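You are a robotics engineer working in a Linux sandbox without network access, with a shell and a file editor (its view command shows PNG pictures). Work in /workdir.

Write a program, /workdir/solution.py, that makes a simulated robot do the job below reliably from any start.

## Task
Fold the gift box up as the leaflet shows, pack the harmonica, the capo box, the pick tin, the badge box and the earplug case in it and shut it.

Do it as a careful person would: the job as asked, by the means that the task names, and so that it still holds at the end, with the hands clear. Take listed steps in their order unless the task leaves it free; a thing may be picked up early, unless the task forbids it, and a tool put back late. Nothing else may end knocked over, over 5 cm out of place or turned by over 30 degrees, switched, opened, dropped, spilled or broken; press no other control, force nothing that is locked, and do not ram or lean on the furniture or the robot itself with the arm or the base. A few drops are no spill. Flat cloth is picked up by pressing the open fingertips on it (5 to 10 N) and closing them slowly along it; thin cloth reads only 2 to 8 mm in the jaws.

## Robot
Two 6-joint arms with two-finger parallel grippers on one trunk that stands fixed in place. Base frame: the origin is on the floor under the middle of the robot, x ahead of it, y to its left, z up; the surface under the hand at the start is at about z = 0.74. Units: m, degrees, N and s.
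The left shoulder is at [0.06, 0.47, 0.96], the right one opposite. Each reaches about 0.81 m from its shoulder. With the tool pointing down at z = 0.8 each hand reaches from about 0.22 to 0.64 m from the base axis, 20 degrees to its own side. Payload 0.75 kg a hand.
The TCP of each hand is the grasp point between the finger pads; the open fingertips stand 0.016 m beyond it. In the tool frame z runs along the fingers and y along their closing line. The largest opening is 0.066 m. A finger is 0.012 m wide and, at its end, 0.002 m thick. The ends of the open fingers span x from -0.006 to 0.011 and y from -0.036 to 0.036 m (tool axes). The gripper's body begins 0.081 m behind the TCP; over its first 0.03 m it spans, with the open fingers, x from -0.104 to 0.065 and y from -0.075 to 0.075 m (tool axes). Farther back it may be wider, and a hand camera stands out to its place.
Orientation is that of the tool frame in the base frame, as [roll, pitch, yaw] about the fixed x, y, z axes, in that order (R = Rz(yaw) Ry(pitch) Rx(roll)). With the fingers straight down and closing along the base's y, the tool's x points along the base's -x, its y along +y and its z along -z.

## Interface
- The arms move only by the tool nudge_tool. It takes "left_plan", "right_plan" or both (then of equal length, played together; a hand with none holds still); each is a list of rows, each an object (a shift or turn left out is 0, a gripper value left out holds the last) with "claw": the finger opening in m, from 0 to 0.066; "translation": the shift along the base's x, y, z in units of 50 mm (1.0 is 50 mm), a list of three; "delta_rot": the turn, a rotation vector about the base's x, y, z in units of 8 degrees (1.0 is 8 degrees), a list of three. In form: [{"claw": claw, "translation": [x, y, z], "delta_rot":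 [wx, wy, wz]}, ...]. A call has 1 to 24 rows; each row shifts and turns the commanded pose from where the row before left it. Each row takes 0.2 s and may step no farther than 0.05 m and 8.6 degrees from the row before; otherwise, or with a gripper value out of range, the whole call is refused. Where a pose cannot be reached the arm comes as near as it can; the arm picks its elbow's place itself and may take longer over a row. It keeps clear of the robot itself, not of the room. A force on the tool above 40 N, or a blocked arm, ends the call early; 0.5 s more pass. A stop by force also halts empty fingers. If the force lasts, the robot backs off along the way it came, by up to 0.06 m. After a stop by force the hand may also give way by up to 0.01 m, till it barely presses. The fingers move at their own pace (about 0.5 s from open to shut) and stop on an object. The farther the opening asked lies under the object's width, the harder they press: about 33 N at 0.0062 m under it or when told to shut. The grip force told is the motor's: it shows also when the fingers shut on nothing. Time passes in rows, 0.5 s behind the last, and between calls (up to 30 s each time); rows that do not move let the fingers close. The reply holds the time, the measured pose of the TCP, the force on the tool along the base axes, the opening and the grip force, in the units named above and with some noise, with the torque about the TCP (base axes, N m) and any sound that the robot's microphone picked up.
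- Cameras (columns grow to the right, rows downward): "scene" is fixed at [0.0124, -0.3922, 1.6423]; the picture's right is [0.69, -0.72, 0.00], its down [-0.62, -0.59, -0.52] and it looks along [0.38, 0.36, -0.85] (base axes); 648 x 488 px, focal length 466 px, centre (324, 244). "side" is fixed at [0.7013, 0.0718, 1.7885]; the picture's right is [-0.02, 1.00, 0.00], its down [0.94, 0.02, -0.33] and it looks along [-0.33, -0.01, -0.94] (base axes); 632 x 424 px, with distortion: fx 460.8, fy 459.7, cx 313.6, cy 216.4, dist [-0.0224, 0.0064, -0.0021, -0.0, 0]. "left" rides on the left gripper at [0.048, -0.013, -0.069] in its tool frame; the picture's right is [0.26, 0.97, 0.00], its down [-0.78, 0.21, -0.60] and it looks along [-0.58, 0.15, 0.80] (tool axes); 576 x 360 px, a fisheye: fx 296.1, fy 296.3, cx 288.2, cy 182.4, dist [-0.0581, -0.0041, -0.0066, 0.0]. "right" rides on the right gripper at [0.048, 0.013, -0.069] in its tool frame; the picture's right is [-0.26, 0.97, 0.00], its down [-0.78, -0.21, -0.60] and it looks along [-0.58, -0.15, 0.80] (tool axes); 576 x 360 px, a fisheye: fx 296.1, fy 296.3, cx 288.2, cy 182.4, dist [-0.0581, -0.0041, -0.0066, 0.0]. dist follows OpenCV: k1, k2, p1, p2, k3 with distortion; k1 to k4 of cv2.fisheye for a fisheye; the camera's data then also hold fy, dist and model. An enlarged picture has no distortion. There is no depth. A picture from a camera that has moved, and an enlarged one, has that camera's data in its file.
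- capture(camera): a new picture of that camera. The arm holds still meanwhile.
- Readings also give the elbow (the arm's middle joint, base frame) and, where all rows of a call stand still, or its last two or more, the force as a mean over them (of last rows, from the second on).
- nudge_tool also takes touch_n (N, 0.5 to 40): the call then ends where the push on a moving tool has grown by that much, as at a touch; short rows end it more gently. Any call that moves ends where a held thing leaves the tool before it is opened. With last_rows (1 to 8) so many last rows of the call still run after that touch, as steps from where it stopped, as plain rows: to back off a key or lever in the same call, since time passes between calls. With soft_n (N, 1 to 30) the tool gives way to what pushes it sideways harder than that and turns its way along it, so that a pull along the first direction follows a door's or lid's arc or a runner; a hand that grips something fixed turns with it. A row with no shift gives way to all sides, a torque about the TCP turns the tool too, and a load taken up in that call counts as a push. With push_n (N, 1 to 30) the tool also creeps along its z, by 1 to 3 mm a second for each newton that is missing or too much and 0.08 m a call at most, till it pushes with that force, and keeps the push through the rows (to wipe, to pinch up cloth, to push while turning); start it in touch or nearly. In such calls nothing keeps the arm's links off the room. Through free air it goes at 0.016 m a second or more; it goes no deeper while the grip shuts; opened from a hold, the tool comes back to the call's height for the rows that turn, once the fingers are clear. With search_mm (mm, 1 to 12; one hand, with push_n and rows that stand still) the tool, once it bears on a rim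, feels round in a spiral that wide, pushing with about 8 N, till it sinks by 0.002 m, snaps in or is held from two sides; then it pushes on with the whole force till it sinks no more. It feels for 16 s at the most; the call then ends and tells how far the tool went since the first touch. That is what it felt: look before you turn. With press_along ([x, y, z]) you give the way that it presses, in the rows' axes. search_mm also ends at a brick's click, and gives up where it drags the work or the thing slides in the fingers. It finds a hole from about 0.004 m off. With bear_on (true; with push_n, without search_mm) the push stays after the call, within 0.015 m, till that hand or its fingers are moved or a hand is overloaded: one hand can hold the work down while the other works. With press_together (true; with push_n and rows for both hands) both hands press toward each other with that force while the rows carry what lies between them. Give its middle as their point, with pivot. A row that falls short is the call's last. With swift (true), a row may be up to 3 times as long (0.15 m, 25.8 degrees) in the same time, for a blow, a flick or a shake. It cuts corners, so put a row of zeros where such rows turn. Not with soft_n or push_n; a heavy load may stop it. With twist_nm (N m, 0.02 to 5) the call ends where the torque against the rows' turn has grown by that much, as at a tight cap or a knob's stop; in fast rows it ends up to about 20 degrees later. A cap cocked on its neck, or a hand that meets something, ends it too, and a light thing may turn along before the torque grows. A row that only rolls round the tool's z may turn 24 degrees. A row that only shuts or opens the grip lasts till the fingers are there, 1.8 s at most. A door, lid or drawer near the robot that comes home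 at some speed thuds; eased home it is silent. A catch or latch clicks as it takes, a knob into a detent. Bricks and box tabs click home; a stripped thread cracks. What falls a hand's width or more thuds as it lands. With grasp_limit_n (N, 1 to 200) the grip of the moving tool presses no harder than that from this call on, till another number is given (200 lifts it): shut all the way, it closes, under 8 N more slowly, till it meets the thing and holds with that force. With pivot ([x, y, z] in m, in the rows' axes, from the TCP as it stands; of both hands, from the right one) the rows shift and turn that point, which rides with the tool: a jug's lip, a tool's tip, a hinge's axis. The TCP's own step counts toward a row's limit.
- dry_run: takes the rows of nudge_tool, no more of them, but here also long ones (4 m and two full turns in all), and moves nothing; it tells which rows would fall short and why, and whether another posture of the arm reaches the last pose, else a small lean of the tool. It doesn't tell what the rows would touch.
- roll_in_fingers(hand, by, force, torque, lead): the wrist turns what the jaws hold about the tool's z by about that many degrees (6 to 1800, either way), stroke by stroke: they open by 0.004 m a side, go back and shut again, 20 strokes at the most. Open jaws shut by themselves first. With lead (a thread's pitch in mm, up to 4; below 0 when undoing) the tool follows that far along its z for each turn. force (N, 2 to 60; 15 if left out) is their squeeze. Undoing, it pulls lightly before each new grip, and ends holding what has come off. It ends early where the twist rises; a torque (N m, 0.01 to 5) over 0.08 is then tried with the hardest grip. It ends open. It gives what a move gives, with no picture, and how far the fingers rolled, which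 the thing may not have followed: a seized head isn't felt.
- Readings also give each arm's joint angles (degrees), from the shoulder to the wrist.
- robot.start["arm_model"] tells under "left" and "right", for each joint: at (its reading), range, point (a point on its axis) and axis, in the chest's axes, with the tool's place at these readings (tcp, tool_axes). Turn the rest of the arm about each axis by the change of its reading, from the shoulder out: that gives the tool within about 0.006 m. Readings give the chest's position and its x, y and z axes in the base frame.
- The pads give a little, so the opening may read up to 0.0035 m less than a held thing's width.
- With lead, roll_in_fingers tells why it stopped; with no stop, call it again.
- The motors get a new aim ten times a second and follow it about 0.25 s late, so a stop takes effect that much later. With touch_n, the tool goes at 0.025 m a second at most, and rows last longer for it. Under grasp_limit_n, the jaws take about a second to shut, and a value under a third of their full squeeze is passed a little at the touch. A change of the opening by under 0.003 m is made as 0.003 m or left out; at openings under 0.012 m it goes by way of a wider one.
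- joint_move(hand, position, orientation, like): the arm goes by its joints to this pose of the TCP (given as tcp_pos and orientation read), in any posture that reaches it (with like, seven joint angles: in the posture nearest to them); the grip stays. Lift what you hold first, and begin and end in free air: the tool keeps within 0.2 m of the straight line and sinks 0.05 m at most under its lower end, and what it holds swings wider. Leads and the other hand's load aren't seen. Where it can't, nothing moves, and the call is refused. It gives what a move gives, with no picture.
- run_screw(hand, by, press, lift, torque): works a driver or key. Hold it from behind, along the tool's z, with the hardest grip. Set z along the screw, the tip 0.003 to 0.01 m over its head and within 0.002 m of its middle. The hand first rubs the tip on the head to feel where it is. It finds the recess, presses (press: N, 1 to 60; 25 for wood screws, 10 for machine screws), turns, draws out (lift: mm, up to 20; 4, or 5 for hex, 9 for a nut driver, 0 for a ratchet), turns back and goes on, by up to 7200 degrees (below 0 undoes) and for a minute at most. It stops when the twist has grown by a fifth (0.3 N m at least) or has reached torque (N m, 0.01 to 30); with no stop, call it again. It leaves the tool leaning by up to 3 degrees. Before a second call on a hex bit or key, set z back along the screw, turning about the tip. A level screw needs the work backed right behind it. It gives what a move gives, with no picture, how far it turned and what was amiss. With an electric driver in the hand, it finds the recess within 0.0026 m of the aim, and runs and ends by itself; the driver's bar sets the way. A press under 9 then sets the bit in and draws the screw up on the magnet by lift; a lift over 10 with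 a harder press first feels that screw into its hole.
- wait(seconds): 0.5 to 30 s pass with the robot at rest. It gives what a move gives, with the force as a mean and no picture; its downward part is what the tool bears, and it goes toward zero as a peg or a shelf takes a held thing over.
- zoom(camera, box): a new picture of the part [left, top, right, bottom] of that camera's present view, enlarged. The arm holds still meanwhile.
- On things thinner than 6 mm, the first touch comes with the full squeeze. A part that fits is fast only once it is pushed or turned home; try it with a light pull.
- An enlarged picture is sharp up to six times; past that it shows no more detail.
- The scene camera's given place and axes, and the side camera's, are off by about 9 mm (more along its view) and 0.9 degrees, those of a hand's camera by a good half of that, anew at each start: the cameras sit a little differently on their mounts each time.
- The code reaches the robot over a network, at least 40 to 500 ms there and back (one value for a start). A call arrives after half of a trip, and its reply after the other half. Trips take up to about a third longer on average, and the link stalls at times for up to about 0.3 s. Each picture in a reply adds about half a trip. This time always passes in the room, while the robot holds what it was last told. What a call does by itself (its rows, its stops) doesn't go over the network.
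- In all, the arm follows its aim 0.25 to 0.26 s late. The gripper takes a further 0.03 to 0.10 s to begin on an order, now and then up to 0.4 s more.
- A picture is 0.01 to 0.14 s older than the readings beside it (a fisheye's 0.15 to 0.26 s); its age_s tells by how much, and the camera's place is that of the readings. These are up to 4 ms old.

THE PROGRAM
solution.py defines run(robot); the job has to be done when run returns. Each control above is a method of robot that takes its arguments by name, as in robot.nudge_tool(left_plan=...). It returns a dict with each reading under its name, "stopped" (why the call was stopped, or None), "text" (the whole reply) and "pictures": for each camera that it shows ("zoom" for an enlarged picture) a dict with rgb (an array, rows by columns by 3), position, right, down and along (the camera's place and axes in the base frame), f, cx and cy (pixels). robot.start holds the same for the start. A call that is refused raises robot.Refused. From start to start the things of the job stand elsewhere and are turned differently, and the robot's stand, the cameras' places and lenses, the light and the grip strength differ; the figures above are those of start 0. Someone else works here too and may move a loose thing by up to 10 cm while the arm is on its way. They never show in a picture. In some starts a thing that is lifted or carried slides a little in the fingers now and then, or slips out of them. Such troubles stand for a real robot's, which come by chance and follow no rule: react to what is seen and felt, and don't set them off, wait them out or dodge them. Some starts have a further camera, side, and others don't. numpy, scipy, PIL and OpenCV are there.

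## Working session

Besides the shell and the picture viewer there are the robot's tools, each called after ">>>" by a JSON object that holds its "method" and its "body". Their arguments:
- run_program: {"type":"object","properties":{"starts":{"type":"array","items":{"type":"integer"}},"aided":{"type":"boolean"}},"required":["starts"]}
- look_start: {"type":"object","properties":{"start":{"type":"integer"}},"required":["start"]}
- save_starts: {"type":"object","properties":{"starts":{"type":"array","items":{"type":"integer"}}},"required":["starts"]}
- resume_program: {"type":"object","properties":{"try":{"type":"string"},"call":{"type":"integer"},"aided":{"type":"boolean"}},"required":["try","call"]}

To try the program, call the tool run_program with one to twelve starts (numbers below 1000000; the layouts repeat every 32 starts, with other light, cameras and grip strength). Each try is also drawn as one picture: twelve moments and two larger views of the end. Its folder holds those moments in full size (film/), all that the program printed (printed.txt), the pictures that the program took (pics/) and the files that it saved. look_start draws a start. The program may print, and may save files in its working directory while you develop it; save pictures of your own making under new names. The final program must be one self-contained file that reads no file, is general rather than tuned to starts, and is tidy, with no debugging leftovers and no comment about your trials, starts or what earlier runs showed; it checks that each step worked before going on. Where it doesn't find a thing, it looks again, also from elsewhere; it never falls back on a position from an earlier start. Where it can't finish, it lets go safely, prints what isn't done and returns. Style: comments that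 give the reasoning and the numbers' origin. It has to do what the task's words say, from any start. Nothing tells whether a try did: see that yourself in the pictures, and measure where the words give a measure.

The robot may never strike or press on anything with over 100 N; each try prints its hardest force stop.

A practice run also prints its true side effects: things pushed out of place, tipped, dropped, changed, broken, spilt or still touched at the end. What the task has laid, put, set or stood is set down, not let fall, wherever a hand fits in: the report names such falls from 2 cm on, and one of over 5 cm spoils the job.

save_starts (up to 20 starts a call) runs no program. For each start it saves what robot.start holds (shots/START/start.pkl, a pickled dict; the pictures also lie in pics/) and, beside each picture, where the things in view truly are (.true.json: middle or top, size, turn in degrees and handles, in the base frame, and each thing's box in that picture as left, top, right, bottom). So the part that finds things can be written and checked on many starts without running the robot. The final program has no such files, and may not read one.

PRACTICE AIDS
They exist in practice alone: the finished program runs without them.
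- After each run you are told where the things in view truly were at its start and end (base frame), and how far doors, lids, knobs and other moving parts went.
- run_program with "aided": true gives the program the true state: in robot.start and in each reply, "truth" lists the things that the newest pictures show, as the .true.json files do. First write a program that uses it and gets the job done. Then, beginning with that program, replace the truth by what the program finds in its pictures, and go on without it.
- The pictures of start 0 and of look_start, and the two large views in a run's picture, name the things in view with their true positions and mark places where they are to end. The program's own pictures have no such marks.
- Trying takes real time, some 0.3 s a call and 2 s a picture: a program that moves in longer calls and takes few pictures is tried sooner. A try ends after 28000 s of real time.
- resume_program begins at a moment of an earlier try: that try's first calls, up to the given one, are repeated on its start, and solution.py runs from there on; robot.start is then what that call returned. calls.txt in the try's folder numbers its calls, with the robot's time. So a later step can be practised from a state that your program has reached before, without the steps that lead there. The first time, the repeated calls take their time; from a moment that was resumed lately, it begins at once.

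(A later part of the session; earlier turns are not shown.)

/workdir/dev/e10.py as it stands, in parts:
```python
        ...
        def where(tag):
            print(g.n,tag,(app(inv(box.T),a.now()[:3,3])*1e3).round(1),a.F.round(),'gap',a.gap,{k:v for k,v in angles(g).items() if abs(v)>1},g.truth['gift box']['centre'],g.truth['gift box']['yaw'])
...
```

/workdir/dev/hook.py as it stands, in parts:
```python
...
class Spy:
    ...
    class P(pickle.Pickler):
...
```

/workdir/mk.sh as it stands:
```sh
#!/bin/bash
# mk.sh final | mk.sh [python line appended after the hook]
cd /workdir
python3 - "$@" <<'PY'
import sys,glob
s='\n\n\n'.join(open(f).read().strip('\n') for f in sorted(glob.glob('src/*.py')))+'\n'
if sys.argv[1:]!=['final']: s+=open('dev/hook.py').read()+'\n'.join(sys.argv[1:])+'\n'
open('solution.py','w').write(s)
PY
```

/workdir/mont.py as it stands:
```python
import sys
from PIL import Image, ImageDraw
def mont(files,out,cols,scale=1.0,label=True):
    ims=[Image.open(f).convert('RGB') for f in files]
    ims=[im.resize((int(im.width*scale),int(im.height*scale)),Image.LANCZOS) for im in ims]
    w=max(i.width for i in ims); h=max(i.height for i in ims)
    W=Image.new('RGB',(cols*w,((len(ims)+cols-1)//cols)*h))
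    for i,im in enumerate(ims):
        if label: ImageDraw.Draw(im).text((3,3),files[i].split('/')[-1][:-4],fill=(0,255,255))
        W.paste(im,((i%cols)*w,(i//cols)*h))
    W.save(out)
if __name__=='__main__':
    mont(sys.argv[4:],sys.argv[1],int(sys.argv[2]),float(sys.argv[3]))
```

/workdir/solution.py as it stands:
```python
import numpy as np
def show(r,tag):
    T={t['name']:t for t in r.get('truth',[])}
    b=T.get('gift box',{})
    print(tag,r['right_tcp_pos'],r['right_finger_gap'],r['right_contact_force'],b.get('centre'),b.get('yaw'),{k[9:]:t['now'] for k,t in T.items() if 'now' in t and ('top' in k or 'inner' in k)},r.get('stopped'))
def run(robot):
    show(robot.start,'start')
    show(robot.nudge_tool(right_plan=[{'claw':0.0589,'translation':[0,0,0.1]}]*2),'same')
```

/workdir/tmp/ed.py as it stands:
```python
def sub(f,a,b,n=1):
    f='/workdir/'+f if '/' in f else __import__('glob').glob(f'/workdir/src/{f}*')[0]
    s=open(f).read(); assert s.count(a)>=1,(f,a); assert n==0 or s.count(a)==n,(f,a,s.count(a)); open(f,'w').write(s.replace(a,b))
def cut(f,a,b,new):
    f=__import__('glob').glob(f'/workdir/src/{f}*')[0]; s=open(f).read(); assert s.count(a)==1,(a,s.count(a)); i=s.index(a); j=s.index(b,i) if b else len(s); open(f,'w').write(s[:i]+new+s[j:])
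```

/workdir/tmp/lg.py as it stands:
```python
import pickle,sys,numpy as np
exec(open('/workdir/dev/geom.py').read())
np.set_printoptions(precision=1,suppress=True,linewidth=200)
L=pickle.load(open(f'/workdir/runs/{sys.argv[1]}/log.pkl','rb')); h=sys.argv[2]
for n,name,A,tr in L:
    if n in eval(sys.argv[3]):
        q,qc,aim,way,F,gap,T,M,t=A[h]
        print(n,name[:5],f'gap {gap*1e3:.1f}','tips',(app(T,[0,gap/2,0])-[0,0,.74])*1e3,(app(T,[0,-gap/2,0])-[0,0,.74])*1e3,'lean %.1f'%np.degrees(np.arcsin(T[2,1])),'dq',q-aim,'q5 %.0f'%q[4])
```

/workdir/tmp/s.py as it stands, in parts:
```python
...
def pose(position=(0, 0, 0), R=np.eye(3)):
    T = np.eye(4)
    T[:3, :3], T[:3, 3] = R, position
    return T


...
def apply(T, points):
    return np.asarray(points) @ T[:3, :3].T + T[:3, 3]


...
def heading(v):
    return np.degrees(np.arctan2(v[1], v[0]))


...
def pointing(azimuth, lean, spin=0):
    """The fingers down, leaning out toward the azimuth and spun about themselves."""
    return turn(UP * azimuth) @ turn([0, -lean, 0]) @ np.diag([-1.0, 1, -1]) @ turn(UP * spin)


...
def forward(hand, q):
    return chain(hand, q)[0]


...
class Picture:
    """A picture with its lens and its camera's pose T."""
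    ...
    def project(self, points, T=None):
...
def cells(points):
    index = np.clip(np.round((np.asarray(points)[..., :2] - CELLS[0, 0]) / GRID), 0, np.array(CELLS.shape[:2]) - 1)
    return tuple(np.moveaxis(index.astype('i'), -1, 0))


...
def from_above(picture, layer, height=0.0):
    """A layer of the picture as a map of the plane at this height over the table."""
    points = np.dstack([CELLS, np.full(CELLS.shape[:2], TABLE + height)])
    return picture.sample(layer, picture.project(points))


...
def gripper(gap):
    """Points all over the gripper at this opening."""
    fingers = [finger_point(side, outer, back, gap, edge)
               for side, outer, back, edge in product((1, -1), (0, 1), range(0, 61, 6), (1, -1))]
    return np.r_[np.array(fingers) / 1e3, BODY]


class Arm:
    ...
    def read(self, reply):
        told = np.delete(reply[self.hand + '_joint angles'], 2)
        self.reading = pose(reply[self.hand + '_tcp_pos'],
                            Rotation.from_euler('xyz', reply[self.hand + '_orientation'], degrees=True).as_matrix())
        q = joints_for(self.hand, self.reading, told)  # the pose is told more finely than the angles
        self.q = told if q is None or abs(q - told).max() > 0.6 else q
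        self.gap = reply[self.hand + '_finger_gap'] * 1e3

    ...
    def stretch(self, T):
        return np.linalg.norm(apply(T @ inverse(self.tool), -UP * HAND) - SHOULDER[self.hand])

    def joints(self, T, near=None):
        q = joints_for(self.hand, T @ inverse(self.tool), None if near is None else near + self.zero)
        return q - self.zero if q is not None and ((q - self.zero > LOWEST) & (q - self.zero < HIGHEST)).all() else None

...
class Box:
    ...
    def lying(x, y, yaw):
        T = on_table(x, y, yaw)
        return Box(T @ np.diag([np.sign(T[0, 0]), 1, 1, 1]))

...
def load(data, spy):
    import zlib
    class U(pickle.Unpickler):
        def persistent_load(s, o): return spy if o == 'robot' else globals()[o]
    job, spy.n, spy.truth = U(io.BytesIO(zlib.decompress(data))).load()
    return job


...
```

```bash
cd /workdir && python3 lg.py 071:37 | tail -14 | cut -c1-260; python3 lg.py 071:43 | tail -12 | cut -c1-260; ls runs/071_start37/pics | tail -30; ls shots | head -40; cat dev/mock2.py
```

```text
/workdir/runs/071_start37 1 84
48 survey/view_of  | badge box 0.30 | capo box 0.30 [ 458.5 -482 ] off [ 224.5 -128 ] 51 | earplug case 0.26 | harmonica 0.81 [ 454.5 -480.5] off [-0.5 -0.5] -1 | pick tin 0.91 [ 454.5 -332 ] off [ 0.5 -1 ] 1
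52 survey/view_of  | badge box 0.28 | capo box 0.28 | earplug case 0.91 [378 482.5] off [4 1.5] -35
56 survey/view_of  | badge box 0.28 | capo box 0.29 
60 survey/view_of  | badge box 0.00 | capo box 0.00 
64 survey/view_of  | badge box 0.29 | capo box 0.29 
68 survey/view_of  | badge box 0.29 | capo box 0.29 
72 survey/view_of  | badge box 0.31 [ 460.5 -468 ] off [ 206.5 -791 ] 81 | capo box 0.31 [ 456 -481.5] off [ 222 -127.5] 47
76 survey/view_of  | badge box 0.13 | capo box 0.00 
80 survey/view_of fit 1.00 moved [0.6 0.4] off [1.6 0.1] -0.5 | badge box 0.00 | capo box 0.27 
84 survey/view_of  | badge box 0.17 | capo box 0.17 
/workdir/runs/071_start43 1 84
48 survey/view_of  | harmonica 0.78 [ 368 -442.5] off [ 0 -3.5] 0 | pick tin 0.28 | earplug case 0.26 | badge box 0.29 | capo box 0.86 [ 542.5 -298.7] off [ 0.5 -3.7] -1
52 survey/view_of  | pick tin 0.16 | earplug case 0.91 [469.3 346.8] off [0.3 3.8] 58 | badge box 0.88 [381.3 388 ] off [0.3 3 ] 0
56 survey/view_of  | pick tin 0.00 
60 survey/view_of  | pick tin 0.30 
64 survey/view_of  | pick tin 0.29 
68 survey/view_of  | pick tin 0.27 
72 survey/view_of  | pick tin 0.14 
76 survey/view_of  | pick tin 0.13 
80 survey/view_of fit 0.99 moved [ 0.6 -1.4] off [ 0.7 -1.2] -0.0 | pick tin 0.28 
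84 survey/view_of  | pick tin 0.00 
041_right.json
041_right.png
045_right.json
045_right.png
048_right.json
048_right.png
052_right.json
052_right.png
056_right.json
056_right.png
061_right.json
061_right.png
066_left.json
066_left.png
071_right.json
071_right.png
076_left.json
076_left.png
081_right.json
081_right.png
086_left.json
086_left.png
091_right.json
091_right.png
096_left.json
096_left.png
101_right.json
101_right.png
106_left.json
106_left.png
0
1
10
11
12
13
14
15
16
17
18
19
2
20
21
22
23
24
25
26
27
28
29
3
30
31
4
5
6
7
8
9
"""Kinematic stand-in: python3 dev/mock2.py START... (runs solution.py with vision patched out)"""
import sys,pickle,json,glob,os,numpy as np
exec(open('/workdir/dev/geom.py').read()+open('/workdir/dev/kin.py').read()+open('/workdir/dev/shape.py').read())
SAG=np.array([0,0.17,0.08,0.9,0.5,0]); PLAY=np.array([0.21,1.1,0.54,0.12,0.37,0.26])
EDGE=[254,270,218,256,182,162,262,228,262,208,260,198,208,264,266,224,282,258,210,204,218,262,202,215,252,280,274,156,278,202,252,274]
FAST=os.environ.get('FAST')
def frames():
    f=sys._getframe(1)
    while f: yield f; f=f.f_back
def local(fn,var):
    return next((f.f_locals.get(var) for f in frames() if f.f_code.co_name==fn),None)
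class Mock:
    class Refused(Exception): pass
    def __init__(s,n):
        s.start=pickle.load(open(f'/workdir/shots/{n}/start.pkl','rb')); s.T=T={}
        for f in glob.glob(f'/workdir/shots/{n}/pics/*.true.json'):
            for t in json.load(open(f))['things']: T[t['name']]=t
        s.q={};s.cmd={};s.s={};s.gap={};s.t=0;s.n=0;s.pics=0;s.low=[];s.worst={}
        for h in ('left','right'):
            q=np.delete(s.start[h+'_joint angles'],2); s.q[h]=q; s.s[h]=q-SAG*gravity(h,q); s.cmd[h]=fk(h,s.s[h]); s.gap[h]=0.066
    def adopt(s,job):
        for h,a in job.arms.items(): s.gap[h]=a.gap/1e3; s.cmd[h]=a.command; s.q[h]=a.q; s.s[h]=a.q-SAG*gravity(h,a.q)
    def reply(s,text=''):
        s.n+=1; r={'stopped':None,'text':text,'pictures':{},'time':s.t}
        for h,q in s.q.items():
            T=fk(h,q); r.update({h+'_tcp_pos':T[:3,3].tolist(),h+'_orientation':Rot.from_matrix(T[:3,:3]).as_euler('xyz',degrees=True).tolist(),h+'_joint angles':np.insert(q,2,0).tolist(),h+'_finger_gap':s.gap[h],h+'_contact_force':[0,0,0]})
        return r
    def grip(s,w,names):
        if 'claw' in names and 'strokes' in names and w<0.045:
            a=s.job.box.angle[local('strokes','name')]; return (local('strokes','width')+5 if a<8 else 45 if a<20 or local('strokes','slightly') else 20)/1e3
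        if 'claw' in names and w==0:
            if 'carry' in names and 'go' not in names: return local('carry','width')/1e3-0.001
            if 'go' not in names: return 0.003
        if 'roll' in names and w==0.006: return 0.009
        return w
    def nudge_tool(s,left_plan=None,right_plan=None,**kw):
        names=[f.f_code.co_name for f in frames()]; job=s.job
        where='/'.join([n for n in names if n not in ('call','play','move','line','attempt','action','nudge_tool','<lambda>','frames','run','<module>','<listcomp>','main')][::-1][:3])
        for i in range(len(left_plan or right_plan)):
          for h,P in (('left',left_plan),('right',right_plan)):
            for row in (P or [])[i:i+1]:
                t=np.array(row.get('translation',[0,0,0]))*0.05; w=np.array(row.get('delta_rot',[0,0,0]))*8
                assert np.linalg.norm(t)<=0.05 and np.linalg.norm(w)<=8.6 and len(P)<=24
                C=s.cmd[h]=pose(s.cmd[h][:3,3]+t,rv(w)@s.cmd[h][:3,:3]); qc=ik(h,C,s.q[h])
                assert qc is not None, 'mock: out of reach '+where
                s.s[h]=np.clip(s.s[h],qc-PLAY,qc+PLAY); s.q[h]=s.s[h]+SAG*gravity(h,s.q[h])
                if 'claw' in row: s.gap[h]=s.grip(row['claw'],names)
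                P=np.concatenate([v[0] for k,v in arm_parts(h,s.q[h],s.gap[h]).items()]); P=P[P[:,2]<0.768]
                if len(P) and not {'bring','drag'}&set(names): s.low.append(job.local(P)[::3,:2])
          found={}
          Q={h:job.arms[h].aim if job.arms[h].force.any() and not P_ else q for (h,q),P_ in zip(s.q.items(),(left_plan,right_plan))}
          if not FAST: found={k:v*1e3 for k,v in {**clearances(Q,s.gap),**s.boxgaps(Q)}.items() if v<(0.03 if k[0]=='L' else 0.008)}
          for h,q in s.q.items():
              if abs(q[4])<12: found[h+' q5']=abs(q[4])
              r=np.linalg.norm(fk(h,q,True)[2][4]-SH[h])
              if r>0.565: found[h+' r']=-r*1e3
          for k,v in found.items(): d=s.worst.setdefault(where,{}); d[k]=min(d.get(k,99),round(v))
        s.t+=0.5+0.2*len(left_plan or right_plan); return s.reply('heard: click, click' if 'press_home' in names and 'claw' in names and not job.clicks else '')
    def boxgaps(s,Q):
        G=s.G; out={}
        if not s.job.box: return out
        parts={h:arm_parts(h,Q[h],s.gap[h]) for h in s.q}
        for n,F in s.job.box.frames().items():
            P=G['PRISMS'][n][0]
            if abs(F[2,2])>0.999 and F[2,3]<0.745: continue
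            for h in s.q:
                for a,(A,r) in parts[h].items():
                    if a not in ('finger','upper'): out[f'{h[0]}{a}-{n}']=(app(inv(F),A)@P[:,:3].T-P[:,3]).max(1).min()-r
        return out
    def wait(s,seconds): s.t+=seconds; return s.reply()
    def capture(s,camera): s.n+=1; s.pics+=1; return {'text':'','stopped':None,'pictures':{camera:s.start['pictures'][camera]}}
def main(n):
    m=Mock(n); G={}; exec(compile(open('/workdir/solution.py').read(),'solution.py','exec'),G); m.G=G; Job=G['Job']; t=m.T['gift box']
    def calib(self):
        self.box=G['Box'].lying(*t['centre'][:2],t['yaw']); self.park(*self.arms.values()); self.wood[:]=(G['CELLS'][...,0]>EDGE[n]/1e3)&(abs(G['CELLS'][...,1])<0.59)&(G['CELLS'][...,0]<0.72); self.wood[(G["CELLS"][...,0]>0.62)&(abs(G["CELLS"][...,1])<0.27)]=-1
    def spot(self,picture,name,xy,radius,**k):
        if name not in self.things:
            i=m.T.get(name,{'centre':[0.5,0.45],'yaw':0})
            if np.linalg.norm(xy-i['centre'][:2])>radius: return False
            self.things[name]=G['Thing'](name,*i['centre'][:2],i['yaw'])
        return True
    def locate(self,arm,*names,**k): self.wait(0.5); m.pics+=1; self.box.angle['lid']+=3*(self.box.angle['lid']==88); return True
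    def view(self,arm):
        self.wait(0.5); m.pics+=1; return PIC
    PIC=G['Picture'](m.start['pictures']['left']); PIC.colour['wood'][:]=False
    Job.note_table=lambda *a:0; Job.calibrate_arms=calib; Job.spot=spot; Job.locate=locate; Job.view=view; G['QUIET']=True
    plan0,pull0=Job.plan,Job.pull
    def plan(self,arm,thing,places):
        r=plan0(self,arm,thing,places)
        if places: print(f'{thing.name[:4]}{">box" if len(places)==3 else ""}:{r[0]:.0f}',end=' ')
        return r
    Job.plan=plan; Job.pull=lambda *a:(print('PULL',end=' '),pull0(*a))
    os.chdir('/workdir/tmp'); print(n,end=' '); G['run'](m); print('   calls',m.n,'pics',m.pics,'time',round(m.t))
    for k,v in m.worst.items():
        if not FAST or min(v.values())<-580: print('    ',k,v)
    if m.low: np.save('low.npy',np.concatenate(m.low))
if __name__=='__main__':
    for n in sys.argv[1:]: main(int(n))
```

```bash
cd /workdir && python3 mont.py tmp/m.png 2 1 runs/071_start37/pics/0{61,66,71,76}_*.png && python3 - <<'E'
import json,glob
N=['harmonica','capo box','pick tin','badge box','earplug case']
for n in range(32):
    T={}
    for f in glob.glob(f'/workdir/shots/{n}/pics/*.true.json'):
        for t in json.load(open(f))['things']: T[t['name']]=t
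    print(n,*[f"{k[:4]}({T[k]['centre'][0]*1e3:.0f},{T[k]['centre'][1]*1e3:.0f},{T[k]['yaw']:.0f})" if k in T else k[:4]+'?' for k in N+['gift box']])
E
```

```text
0 harm(460,-323,-115) capo(684,-290,118) pick(339,-344,112) badg(353,388,-152) earp(531,378,-108) gift(485,-11,-7)
1 harm(620,-464,49) capo(476,-323,-115) pick(358,-316,-62) badg(475,312,176) earp(435,468,111) gift(450,-63,24)
2 harm(627,-292,-75) capo(336,-299,-93) pick(318,-403,120) badg(342,422,123) earp(528,417,-37) gift(372,-30,25)
3 harm(495,-302,-55) capo(398,-418,22) pick(613,-351,100) badg(614,228,72) earp(506,372,63) gift(484,-29,18)
4 harm(536,-409,-62) capo(420,-364,-171) pick(428,-488,-144) badg(563,280,-132) earp(400,393,-12) gift(378,-128,-26)
5 harm(455,-480,-107) capo(234,-354,21) pick(454,-331,71) badg(254,323,-8) earp(374,481,-135) gift(384,-14,-16)
6 harm(626,-407,75) capo(347,-434,-167) pick(377,-326,72) badg(484,384,90) earp(369,432,124) gift(451,-48,21)
7 harm(474,-416,119) capo(341,-360,-19) pick(627,-382,133) badg(398,448,153) earp(513,297,-176) gift(367,-89,-17)
8 harm(661,-405,68) capo(552,-407,35) pick(343,-353,11) badg(419,289,66) earp(572,325,-9) gift(459,-139,30)
9 harm(544,-308,162) capo(374,-378,-110) pick(503,-448,-88) badg(529,273,147) earp(423,353,-168) gift(411,-111,-8)
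10 harm(608,-330,71) capo(488,-298,0) pick(413,-428,99) badg(453,371,-154) earp(608,320,125) gift(472,-40,1)
11 harm(368,-439,80) capo(542,-295,-102) pick(255,-318,55) badg(381,385,78) earp(469,343,127) gift(341,-51,25)
12 harm(476,-407,68) capo(340,-394,20) pick(629,-315,132) badg(506,208,171) earp(423,266,-167) gift(396,-99,11)
13 harm(407,-310,-90) capo(509,-414,-85) pick(361,-427,152) badg(607,318,-131) earp(513,337,-117) gift(434,-78,-12)
14 harm(602,-294,70) capo(415,-333,-49) pick(323,-424,-166) badg(508,413,-138) earp(592,328,-113) gift(450,-46,0)
15 harm(345,-407,31) capo(364,-508,-171) pick(627,-275,-29) badg(290,407,-104) earp(478,298,-164) gift(375,-82,-28)
16 harm(668,-356,85) capo(523,-396,-106) pick(383,-327,-124) badg(368,432,126) earp(353,301,-6) gift(462,-79,25)
17 harm(528,-445,-8) capo(563,-323,151) pick(418,-343,-118) badg(428,353,91) earp(529,364,-85) gift(504,-24,10)
18 harm(590,-317,-15) capo(485,-391,-85) pick(363,-396,58) badg(323,286,31) earp(518,291,-108) gift(376,-88,19)
19 harm(429,-414,101) capo(536,-385,11) pick(275,-324,-169) badg(445,287,43) earp(554,402,-29) gift(413,-71,22)
20 harm(535,-384,-123) capo(502,-543,-59) pick(335,-491,43) badg(404,256,-165) earp(442,389,-57) gift(398,-81,169)
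21 harm(619,-331,37) capo(359,-414,85) pick(452,-371,171) badg(494,349,-172) earp(333,372,-48) gift(465,-58,7)
22 harm(612,-356,-111) capo(471,-400,64) pick(376,-442,51) badg(342,383,129) earp(573,208,-147) gift(416,-112,22)
23 harm(428,-369,-20) capo(598,-346,98) pick(325,-477,149) badg(291,298,172) earp(473,441,-24) gift(388,-60,-4)
24 harm(586,-312,12) capo(698,-431,20) pick(484,-401,142) badg(471,347,137) earp(609,317,-131) gift(458,-68,-13)
25 harm(554,-428,164) capo(620,-299,69) pick(343,-365,-143) badg(520,363,-142) earp(432,336,34) gift(455,-82,16)
26 harm(599,-434,-175) capo(711,-323,78) pick(580,-311,-17) badg(513,322,-178) earp(439,408,-167) gift(417,-44,19)
27 harm(563,-311,-14) capo(395,-326,-6) pick(529,-435,33) badg(440,342,139) earp(352,359,100) gift(411,-66,33)
28 harm(531,-472,-47) capo(637,-341,156) pick(404,-469,-122) badg(506,269,-89) earp(606,331,-171) gift(415,-124,-17)
29 harm(412,-401,76) capo(317,-360,-115) pick(483,-325,-179) badg(356,376,-138) earp(470,495,77) gift(400,4,-8)
30 harm(637,-349,158) capo(428,-397,-171) pick(506,-280,-166) badg(360,410,125) earp(622,300,-144) gift(458,116,177)
31 harm(667,-312,-120) capo(568,-341,63) pick(388,-323,-87) badg(418,356,161) earp(672,319,12) gift(467,-41,10)
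```

View /workdir/tmp/m.png

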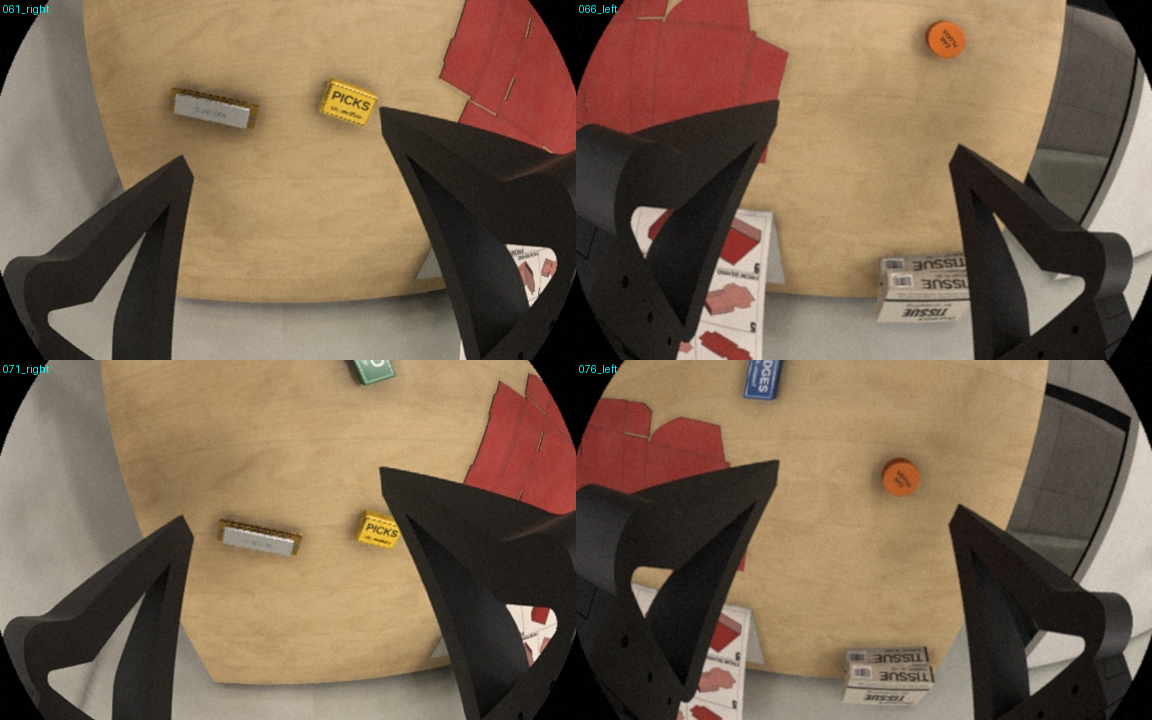

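```bash
cd /workdir && cat > tmp/cover.py <<'E'
import pickle,sys
exec(open('/workdir/tmp/ed.py').read())
import os; os.system('./mk.sh final'); exec(open('solution.py').read())
class R: pass
r=R(); r.start=pickle.load(open('shots/5/start.pkl','rb')); job=Job(r); job.box=Box.lying(0.4,0,0)
views=eval(sys.argv[1]); out=[]
for hand in ('right','left'):
    arm=job.arms[hand]; P=Picture(r.start['pictures'][hand])
    pts=apply(arm.reading@arm.tool, gripper(OPEN)[:88]); mask=np.zeros(P.rgb.shape[:2],np.uint8)
    for f in (pts[:44],pts[44:]): cv2.fillConvexPoly(mask,cv2.convexHull(P.project(f).astype('i')),1)
    count=np.zeros(CELLS.shape[:2],int)
    for k,(x,y) in enumerate(views):
        xy=np.array([x,y*SIDE[hand]]); target=np.r_[xy,TABLE+0.01]; distance=0.22
        poses=(pose(target,pointing(heading(target-SHOULDER[hand]),lean))@pose((0.2*distance+0.02,0,-distance)) for lean in range(0,41,5))
        T=next(T for T in poses if arm.stretch(T)<EASY_STRETCH); q=arm.joints(T); print(hand,xy,q.round() if q is not None else None)
        P.T=forward(hand,q)@arm.camera
        seen=from_above(P,1.0-mask,0.01)>0.99
        seen=cv2.erode(seen.astype(np.uint8),cv2.getStructuringElement(cv2.MORPH_ELLIPSE,(41,41)))>0
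        seen&=np.linalg.norm(CELLS-xy,axis=2)<0.3
        count=np.where((count==0)&seen,k+1,count)
    if hand=='left':
        ys=np.arange(0.0,0.62,0.02)
        for x in np.arange(0.18,0.76,0.02): print(f'{x:.2f}',' '.join(str(count[cells([x,y])] or '.') for y in ys))
E
python3 tmp/cover.py "[(0.45,0.38),(0.28,0.36),(0.58,0.36),(0.38,0.5),(0.5,0.2),(0.3,0.14)]"
```

```text
right [ 0.45 -0.38] [ 13.  -3. 107.   0.  75.  -0.]
right [ 0.28 -0.36] [ 27. -33. 134.   0.  79.   0.]
right [ 0.58 -0.36] [12. 22. 73.  0. 84.  0.]
right [ 0.38 -0.5 ] [ -5. -17. 123.   0.  75.  -0.]
right [ 0.5 -0.2] [32. 19. 78.  0. 83.  0.]
right [ 0.3  -0.14] [ 54.  -1. 106.   0.  75.  -0.]
left [0.45 0.38] [ 13.  -3. 107.  -0.  75.  -0.]
left [0.28 0.36] [ 27. -33. 134.  -0.  79.   0.]
left [0.58 0.36] [12. 22. 73. -0. 84.  0.]
left [0.38 0.5 ] [ -5. -17. 123.  -0.  75.  -0.]
left [0.5 0.2] [32. 19. 78. -0. 83.  0.]
left [0.3  0.14] [ 54.  -1. 106.  -0.  75.  -0.]
0.18 . 6 6 6 2 2 2 2 2 2 2 2 2 2 . . . . . . . . . . . . . . . . .
0.20 . . . 6 2 2 2 2 2 2 2 2 2 2 2 2 2 . . . . . . . . . . . . . .
0.22 . . . . 2 2 2 2 2 2 2 2 2 2 2 2 2 2 2 2 2 . . . . . . . . . .
0.24 . . . . . 6 6 6 6 . . . . . 2 2 2 2 2 2 2 2 2 2 2 2 2 2 2 2 2
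0.26 . . . . . 6 6 6 6 6 6 . . . . 2 2 2 2 2 2 2 2 2 2 2 2 2 2 2 2
0.28 . . . . . 6 6 6 6 6 6 6 . . . . 2 2 2 2 2 2 2 2 2 2 2 2 2 2 2
0.30 . . . . 6 6 6 6 6 6 6 6 6 . . 2 2 2 2 2 2 2 2 2 2 2 2 2 2 2 2
0.32 5 . 6 6 6 6 6 6 6 6 6 6 6 6 6 2 2 2 2 2 2 2 2 2 2 2 2 2 2 2 2
0.34 5 5 6 6 6 6 1 1 6 6 6 6 6 6 2 2 2 2 2 2 2 2 2 2 2 2 2 2 2 2 1
0.36 5 5 5 5 6 1 1 1 1 1 1 4 4 2 2 2 2 2 2 2 2 2 2 4 4 4 2 1 1 1 1
0.38 5 5 5 5 5 1 1 1 1 1 1 1 1 1 1 1 1 1 2 2 2 1 1 1 1 1 1 1 1 1 1
0.40 5 5 5 5 5 1 1 1 1 1 1 1 1 1 1 1 1 1 1 1 1 1 1 1 1 1 1 1 1 1 1
0.42 5 5 5 5 5 1 1 1 1 1 1 1 1 1 1 1 1 1 1 1 1 1 1 1 1 1 1 1 1 1 1
0.44 6 6 6 5 5 1 1 1 1 1 1 1 2 2 2 2 1 1 1 1 1 1 1 1 1 1 1 1 1 1 1
0.46 6 6 6 6 6 1 6 5 5 2 2 2 2 2 2 2 2 1 1 1 1 1 1 1 1 1 1 1 1 1 1
0.48 6 6 6 6 3 3 3 3 2 2 2 2 2 2 2 2 2 1 1 1 1 1 1 1 1 1 1 1 1 1 1
0.50 6 6 6 6 3 3 3 3 2 2 2 2 2 2 2 2 2 1 1 1 1 1 1 1 1 3 3 3 3 1 1
0.52 6 6 6 6 3 3 3 3 3 2 2 2 2 2 2 2 1 1 1 1 1 1 1 1 3 3 3 3 3 3 1
0.54 6 6 6 6 3 3 3 3 3 3 3 2 2 2 2 2 1 1 1 1 1 1 1 1 3 3 3 3 3 3 3
0.56 6 6 6 6 3 3 3 3 3 3 3 3 3 2 2 1 1 1 1 1 1 1 1 1 3 3 3 3 3 3 3
0.58 . . 6 3 3 3 3 3 3 5 5 5 5 5 5 1 1 1 1 1 1 1 1 1 3 3 3 3 3 3 3
0.60 . . . . 5 5 5 5 5 5 5 5 5 5 1 1 1 1 1 1 1 1 1 1 3 3 3 3 3 3 3
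0.62 . . 5 5 5 5 5 5 5 5 5 5 5 . 1 1 1 1 1 1 1 1 1 1 1 4 4 3 3 3 3
0.64 . 5 5 5 5 5 5 5 5 5 5 5 5 1 1 1 1 1 1 1 1 1 1 1 1 4 4 4 4 3 3
0.66 5 5 5 5 5 5 5 5 5 5 5 5 5 1 1 1 1 1 1 1 1 1 1 1 1 4 4 4 4 4 3
0.68 5 5 5 5 5 5 5 5 5 5 5 5 1 1 1 1 1 1 1 1 1 1 1 1 1 1 . . . . .
0.70 5 5 5 5 5 5 5 5 5 5 5 1 1 1 1 1 1 1 1 1 1 1 1 1 1 1 . . . . .
0.72 5 5 5 5 5 5 5 5 5 5 5 5 5 1 1 1 1 1 1 1 1 1 1 1 1 1 . . . . .
0.74 . . 5 5 5 5 5 5 5 5 5 5 5 3 3 3 1 1 1 1 1 1 1 3 . . . . . . .
0.76 . . . 5 5 5 5 5 5 5 5 5 5 3 3 3 3 3 3 3 3 3 3 3 . . . . . . .
```

```bash
cd /workdir && python3 tmp/cover.py "[(0.45,0.38),(0.27,0.28),(0.58,0.36),(0.32,0.45),(0.5,0.2),(0.28,0.1)]" | tail -36
```

```text
left [0.45 0.38] [ 13.  -3. 107.  -0.  75.  -0.]
left [0.27 0.28] [ 42. -25. 129.  -0.  76.  -0.]
left [0.58 0.36] [12. 22. 73. -0. 84.  0.]
left [0.32 0.45] [  4. -30. 132.  -0.  78.   0.]
left [0.5 0.2] [32. 19. 78. -0. 83.  0.]
left [0.28 0.1 ] [ 59.   3. 101.  -0.  76.  -0.]
0.18 . . 6 6 6 6 . 2 2 2 2 2 2 2 . . . . . . . . . . . . . . . . .
0.20 . . . 6 6 6 6 . . . 2 2 2 2 2 . . . . . . . . . . . . . . . .
0.22 . . . 6 6 6 6 . . . . . 2 2 2 2 2 . . . . . . . . . . . 4 4 4
0.24 . . . 6 6 6 6 6 . . . . 2 2 2 2 2 2 2 . . . . . . 4 4 4 4 4 4
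0.26 . . . 6 6 6 6 6 4 4 4 4 2 2 2 2 2 2 2 2 2 2 4 4 4 4 4 4 4 4 4
0.28 . 6 6 6 6 6 6 6 4 4 4 2 2 2 2 2 2 2 2 2 2 2 2 2 2 2 2 4 4 4 4
0.30 6 6 6 6 6 6 6 6 4 4 2 2 2 2 2 2 2 2 2 2 2 2 2 2 2 2 2 2 2 4 4
0.32 5 6 6 6 6 6 6 6 4 2 2 2 2 2 2 2 2 2 2 2 2 2 2 2 2 2 2 2 2 4 4
0.34 5 5 6 6 6 6 1 1 2 2 2 2 2 2 2 2 2 2 2 2 2 2 2 2 2 2 2 2 2 . 1
0.36 5 5 5 5 6 1 1 1 1 1 1 2 2 2 2 2 2 2 2 2 2 2 2 2 2 2 2 1 1 1 1
0.38 5 5 5 5 2 1 1 1 1 1 1 1 1 1 1 1 1 1 6 . 2 1 1 1 1 1 1 1 1 1 1
0.40 5 5 2 2 2 1 1 1 1 1 1 1 1 1 1 1 1 1 1 1 1 1 1 1 1 1 1 1 1 1 1
0.42 5 5 2 2 2 1 1 1 1 1 1 1 1 1 1 1 1 1 1 1 1 1 1 1 1 1 1 1 1 1 1
0.44 6 6 2 2 2 1 1 1 1 1 1 1 2 2 2 6 1 1 1 1 1 1 1 1 1 1 1 1 1 1 1
0.46 6 6 6 2 2 1 2 2 2 2 2 2 2 2 2 5 5 1 1 1 1 1 1 1 1 1 1 1 1 1 1
0.48 6 6 6 . 2 2 2 2 2 2 2 2 2 2 2 5 5 1 1 1 1 1 1 1 1 1 1 1 1 1 1
0.50 6 6 . . 3 2 2 2 2 2 2 2 2 2 5 5 5 1 1 1 1 1 1 1 1 3 3 3 3 1 1
0.52 6 6 . . 3 3 2 2 2 2 2 2 2 2 3 3 1 1 1 1 1 1 1 1 3 3 3 3 3 3 1
0.54 6 . . . 3 3 3 3 2 2 2 2 2 2 3 3 1 1 1 1 1 1 1 1 3 3 3 3 3 3 3
0.56 . . . . 3 3 3 3 3 3 3 2 2 2 3 1 1 1 1 1 1 1 1 1 3 3 3 3 3 3 3
0.58 . . . 3 3 3 3 3 3 5 5 5 5 5 5 1 1 1 1 1 1 1 1 1 3 3 3 3 3 3 3
0.60 . . . . 5 5 5 5 5 5 5 5 5 5 1 1 1 1 1 1 1 1 1 1 3 3 3 3 3 3 3
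0.62 . . 5 5 5 5 5 5 5 5 5 5 5 . 1 1 1 1 1 1 1 1 1 1 1 . . 3 3 3 3
0.64 . 5 5 5 5 5 5 5 5 5 5 5 5 1 1 1 1 1 1 1 1 1 1 1 1 . . . . 3 3
0.66 5 5 5 5 5 5 5 5 5 5 5 5 5 1 1 1 1 1 1 1 1 1 1 1 1 . . . . . 3
0.68 5 5 5 5 5 5 5 5 5 5 5 5 1 1 1 1 1 1 1 1 1 1 1 1 1 1 . . . . .
0.70 5 5 5 5 5 5 5 5 5 5 5 1 1 1 1 1 1 1 1 1 1 1 1 1 1 1 . . . . .
0.72 5 5 5 5 5 5 5 5 5 5 5 5 5 1 1 1 1 1 1 1 1 1 1 1 1 1 . . . . .
0.74 . . 5 5 5 5 5 5 5 5 5 5 5 3 3 3 1 1 1 1 1 1 1 3 . . . . . . .
0.76 . . . 5 5 5 5 5 5 5 5 5 5 3 3 3 3 3 3 3 3 3 3 3 . . . . . . .
```

```bash
cd /workdir && cat > dev/seat.py <<'E'
import sys,glob,pickle,re
for run in sys.argv[1:]:
  for d in sorted(glob.glob(f'/workdir/runs/{int(run):03d}_*')):
    try: L=pickle.load(open(d+'/log.pkl','rb'))
    except Exception: continue
    out=[];A={};last=None;seen=False
    for r in L:
        st=[s.split(':')[0] for s in r['stack']]
        A.update(r.get('angles',{}))
        if 'press_home' in st: seen=True
        if seen:
            now=(round(A.get('front',0)),round(A.get('top',0)),round(A.get('inner',0)))
            click=any('click' in t for t in r['text'])
            if click or last is None or max(abs(a-b) for a,b in zip(now,last))>=2 or any('stopped' in t for t in r['text']):
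                w=[s for s in st if s not in('line','action')]
                F=''
                if 'press_home' in st: F=' F'+'/'.join(f"{r['F'][h][2]:.0f}" for h in('left','right')) if r['F']['left'] else ''
                out.append(f"{r['n']}:{w[0] if 'press_home' in st else w[-1][:9]+'/'+w[0]}{'*' if click else ''}{'!!' if any('stopped' in t for t in r['text']) else ''}{now}{F}".replace(', ',',')); last=now
    print(d[-12:],' '.join(out))
E
python3 dev/seat.py 70 71
```

```text
s/070_start0 460:press_home(90,60,120) F20/10 463:roll_fron/claw(57,33,71) 464:roll_fron/rise(52,33,71) 469:roll_fron/rise!!(52,33,71) 478:roll_fron/follow(62,33,71) 479:roll_fron/follow(78,33,71) 480:roll_fron/follow(77,35,78) 481:roll_fron/follow(82,38,85) 482:roll_fron/follow(87,44,100) 483:roll_fron/follow!!(87,44,100) 484:roll_fron/follow(90,50,116) 485:roll_fron/follow(90,53,121) 486:roll_fron/roll(90,58,121) 488:press_home(90,60,120) F15/6 496:claw(90,69,108) F22/3 497:claw(90,71,109) F22/2 498:claw(90,79,100) F20/3 499:claw*(90,80,100) F21/2 501:push(90,81,98) F23/2 502:wait(90,85,94) F22/2 503:push(90,88,92) F24/3 504:wait(90,90,90) F25/2 537:fold_back/claw(90,88,92)
s/070_start1 477:press_home(90,60,120) F18/14 485:claw(90,61,118) F25/11 486:claw(90,69,108) F24/-0 487:claw(90,71,109) F22/0 488:claw*(90,80,100) F24/-0 489:push(90,82,97) F24/0 490:wait(90,89,92) F24/-0 492:wait(90,92,89) F26/1 493:rise(90,90,89) F-8/1 533:fold_wing/go(90,89,91)
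/070_start16 410:press_home(90,60,120) F21/7 417:push(90,62,118) F20/6 419:claw(90,68,107) F22/-0 420:claw(90,71,109) F21/-0 421:claw(90,76,102) F20/1 422:claw(90,79,101) F22/2 423:claw*(90,80,99) F22/0 425:wait(91,89,92) F24/1 426:push!!(90,89,91) F1/0 474:fold_back/claw(90,87,92)
s/070_start2 479:press_home!!(90,59,120) F2/5 481:roll_fron/claw(87,42,99) 482:roll_fron/rise(52,32,72) 497:roll_fron/follow(68,32,72) 498:roll_fron/follow(82,32,72) 499:roll_fron/follow(82,32,76) 500:roll_fron/follow(85,36,85) 501:roll_fron/follow(90,42,100) 502:roll_fron/follow!!(90,42,100) 503:roll_fron/follow(88,45,108) 504:roll_fron/follow!!(88,45,108) 505:roll_fron/follow(90,56,120) 506:roll_fron/roll(90,58,121) 508:press_home(90,60,120) F14/7 517:claw(90,69,108) F23/1 518:claw(90,71,109) F24/3 519:claw*(90,80,100) F24/-1 521:wait(90,87,94) F26/0 522:push(90,89,91) F28/-0 523:wait(90,93,87) F28/0 546:fold_back/back_ear(90,92,89) 556:fold_back/claw(90,90,89)
/070_start20 410:press_home(90,60,120) F9/18 417:push(90,61,118) F7/21 418:claw(90,67,113) F8/21 419:claw(90,69,108) F-0/22 420:claw(90,71,109) F-0/22 421:claw(90,79,100) F1/20 422:claw*(90,80,100) F-0/21 424:push(91,81,98) F1/22 426:push(90,83,96) F0/26 427:wait(90,90,90) F0/27 430:fold_back/fold_back_ears(90,88,91)
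/070_start26 446:press_home(90,60,119) F18/13 449:roll_fron/claw(57,33,71) 450:roll_fron/rise(52,33,71) 456:roll_fron/go!!(52,33,71) 461:roll_fron/rise!!(52,33,71) 470:roll_fron/follow(62,33,71) 471:roll_fron/follow(75,33,71) 472:roll_fron/follow(75,36,78) 473:roll_fron/follow(79,38,85) 474:roll_fron/follow(86,43,99) 475:roll_fron/follow(89,50,115) 476:roll_fron/follow!!(89,50,115) 477:roll_fron/follow(90,54,122) 478:roll_fron/roll(90,58,121) 480:press_home(90,60,120) F14/7 489:claw(90,69,108) F22/5 490:claw(90,72,108) F23/6 491:claw*(90,79,100) F22/4 493:wait(90,85,96) F23/3 494:push(90,86,94) F26/3 495:wait(90,90,90) F26/3 518:fold_back/back_ear(90,89,92) 528:fold_back/claw(90,87,92)
s/070_start3 402:press_home(90,60,120) F16/11 409:push(90,61,118) F22/8 410:claw(90,64,116) F24/9 411:claw(90,69,108) F24/5 412:claw(90,71,109) F24/8 413:claw*(90,80,99) F25/5 414:push(90,83,96) F28/4 415:wait(90,90,90) F28/4 417:wait(90,94,86) F29/3 418:rise(90,92,87) F-6/3 491:fold_wing/push!!(90,91,88)
/070_start30 
s/071_start3 467:press_home(90,59,120) F18/15 473:push(90,61,118) F21/12 474:claw(90,68,112) F21/12 475:claw(90,69,108) F22/6 476:claw(90,71,109) F20/7 477:claw(90,77,102) F20/4 478:claw*(90,79,101) F20/6 480:push(90,80,99) F23/3 481:wait(90,83,96) F24/2 482:push(90,88,93) F25/2 483:wait(90,90,90) F25/3 516:fold_back/claw(90,88,92)
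/071_start30 412:press_home(90,59,120) F14/19 420:push(90,64,115) F9/22 421:claw(90,67,113) F11/20 422:claw(90,72,106) F1/20 423:claw(90,77,104) F0/22 424:claw*(90,80,99) F2/23 425:push(90,82,98) F0/22 426:wait(90,86,94) F0/22 428:wait(90,90,91) F1/24 431:fold_back/fold_back_ears(90,88,91)
/071_start36 442:press_home(90,70,110) F16/4 449:push(90,72,108) F22/4 451:claw*(90,93,86) F20/4 478:fold_back/back_ear(90,95,86) 488:fold_back/claw(90,93,86)
/071_start37 
/071_start38 489:press_home(90,72,108) F16/3 499:claw*(90,94,85) F22/2
/071_start39 473:press_home(90,60,120) F20/14 480:push(90,68,112) F22/11 481:claw(90,78,103) F22/8 482:claw*(90,81,99) F23/6 483:push(90,84,96) F25/4 484:wait(91,90,91) F24/5 486:wait(90,93,88) F26/3 489:fold_back/fold_back_ears(90,91,88) 929:shut/rise(90,90,90)
/071_start40 411:press_home(90,60,120) F1/9 420:claw(90,61,118) F21/8 421:claw(90,69,108) F21/5 422:claw(90,71,109) F21/6 423:claw(90,76,103) F19/4 424:claw*(90,80,101) F20/5 425:claw(90,80,99) F22/4 427:wait(90,87,94) F22/3 428:push(90,89,91) F26/3 429:wait(90,91,89) F25/3 462:fold_back/claw(90,89,91) 731:raise_bac/lift_lid(90,83,96)
/071_start41 432:press_home(90,59,120) F19/17 440:push(90,62,118) F20/13 442:claw(90,69,106) F22/6 443:claw(90,71,109) F22/7 444:claw(90,79,100) F21/4 445:claw*(90,80,100) F23/6 446:claw(90,81,98) F23/2 447:push(90,83,96) F25/4 448:wait(90,87,94) F23/3 449:push(90,88,92) F29/2 450:wait(90,94,87) F27/2 451:rise(90,92,87) F-7/3 673:fold_wing/go(90,91,89)
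/071_start42 413:press_home(90,59,120) F17/18 421:push(90,62,118) F22/13 422:claw(90,71,109) F21/12 423:claw*(90,79,101) F22/5 425:wait(90,85,95) F23/4 426:push(90,87,93) F24/6 427:wait(90,90,90) F24/4 430:fold_back/fold_back_ears(90,88,91)
/071_start43 
/071_start44 464:press_home(90,59,120) F17/15 472:push(90,62,118) F21/11 473:claw(90,69,111) F20/11 475:claw(90,71,109) F21/-0 476:claw(90,78,101) F20/-0 477:claw*(90,80,100) F21/0 479:push(90,81,98) F23/0 481:push(90,83,96) F23/0 482:wait(91,88,93) F23/0 485:fold_back/fold_back_ears(90,86,93)
/071_start45 411:press_home(90,59,120) F16/15 419:push(90,61,119) F20/12 420:claw(90,64,116) F19/12 421:claw(90,69,107) F20/5 422:claw(90,71,109) F20/4 423:claw(90,77,102) F20/5 424:claw(90,79,102) F20/6 425:claw*(90,80,100) F20/5 428:push(90,81,98) F23/3 429:wait(90,85,95) F23/2 462:fold_back/claw(90,82,97)
```

```bash
cd /workdir && python3 - <<'E'
import glob,pickle,numpy as np
for d in sorted(glob.glob('runs/07[01]_*')):
    L=pickle.load(open(d+'/log.pkl','rb')); out=[]; on=False
    for r in L:
        st=[s.split(':')[0] for s in r['stack']]
        if 'press_home' in st:
            if any('click' in t for t in r['text']): on=True
            if on and st[0] in('claw','push','wait') and 'arms' in r:
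                h=max(r['arms'],key=lambda h:abs(r['arms'][h]['force'][2]))
                out.append(f"{st[0][0]}{-r['arms'][h]['force'][2]:.0f} {np.round(r['F'][h]).astype(int).tolist()} z{r['arms'][h]['at'][2]:.1f} t{r['angles'].get('top',0):.0f}".replace(', ',','))
    if out: print(d[-11:],' | '.join(out[-5:]))
E
```

```text
/070_start0 c28 [1,2,22] z57.1 t80 | p32 [3,-6,23] z57.1 t81 | w32 [3,-6,22] z56.7 t85 | p35 [2,1,24] z56.4 t88 | w35 [2,-1,25] z56.2 t90
/070_start1 c28 [4,-8,24] z58.3 t80 | p32 [2,-4,24] z57.9 t82 | w32 [2,-4,24] z57.3 t89 | p35 [3,-4,27] z57.2 t90 | w35 [2,-1,26] z57.0 t92
070_start16 c28 [4,-9,22] z59.2 t80 | p32 [5,-13,25] z58.7 t81 | w32 [4,-14,24] z57.8 t89 | p-0 [-4,15,1] z58.2 t89
/070_start2 c28 [1,1,24] z57.3 t80 | p32 [2,-2,27] z57.3 t80 | w32 [3,-1,26] z56.3 t87 | p35 [6,-18,28] z56.0 t89 | w35 [5,-14,28] z55.5 t93
070_start20 c28 [4,9,22] z56.5 t80 | p32 [-2,-10,22] z56.4 t81 | w32 [-1,-6,23] z56.2 t82 | p35 [5,15,26] z56.0 t83 | w35 [4,11,27] z55.1 t90
070_start26 c28 [1,-1,22] z59.1 t79 | p32 [2,-5,23] z59.0 t80 | w32 [0,4,23] z58.6 t85 | p35 [2,0,26] z58.4 t86 | w35 [2,1,26] z57.9 t90
/070_start3 c28 [0,2,25] z57.7 t80 | p32 [-1,2,28] z57.3 t83 | w32 [1,-4,28] z56.5 t90 | p35 [6,-21,29] z56.3 t91 | w35 [5,-15,29] z56.0 t94
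/071_start3 c28 [0,-1,20] z58.6 t80 | p31 [0,-4,23] z58.2 t80 | w31 [-1,-5,24] z57.8 t83 | p34 [1,-7,25] z57.2 t88 | w34 [2,-8,25] z56.8 t90
071_start30 c28 [2,9,23] z57.5 t80 | p31 [3,13,22] z57.2 t82 | w31 [1,3,22] z56.8 t86 | p34 [2,2,24] z56.6 t87 | w34 [3,3,24] z56.3 t90
071_start36 c28 [5,-13,20] z56.4 t93 | p31 [0,2,22] z55.8 t94 | w31 [0,-3,24] z55.7 t94 | p34 [-2,9,24] z55.7 t94 | w34 [-1,6,26] z55.7 t94
071_start38 c28 [5,-8,22] z57.4 t94 | p31 [0,7,21] z57.3 t94 | w31 [7,-19,24] z57.1 t94 | p34 [7,-16,25] z57.2 t94 | w34 [4,-8,25] z57.1 t94
071_start39 c28 [3,-8,23] z57.5 t81 | p31 [5,-21,25] z56.9 t84 | w31 [3,-6,24] z56.2 t90 | p34 [5,-14,27] z56.1 t90 | w34 [2,-4,26] z55.7 t93
071_start40 c28 [3,-6,22] z59.0 t80 | p31 [6,-20,24] z58.9 t80 | w31 [3,-4,22] z58.0 t87 | p34 [6,-17,26] z57.7 t89 | w34 [5,-13,25] z57.4 t91
071_start41 c28 [3,-7,23] z56.7 t81 | p31 [3,-14,25] z56.3 t83 | w31 [-1,1,23] z56.0 t87 | p34 [-1,-2,29] z55.4 t88 | w34 [3,-14,27] z54.6 t94
071_start42 c28 [5,-16,22] z56.2 t79 | p31 [7,-20,24] z56.1 t80 | w31 [6,-12,23] z55.7 t85 | p34 [3,-2,24] z55.4 t87 | w34 [3,-4,24] z54.7 t90
071_start44 c28 [2,-3,22] z58.8 t80 | p31 [-1,2,23] z58.6 t81 | w31 [-2,4,22] z58.7 t81 | p34 [0,2,23] z58.4 t83 | w34 [0,0,23] z57.8 t88
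071_start45 c28 [2,-5,20] z54.7 t80 | p31 [1,-3,20] z54.7 t80 | w31 [1,-2,22] z54.7 t80 | p34 [3,-5,23] z54.7 t81 | w34 [2,-5,23] z54.3 t85
```

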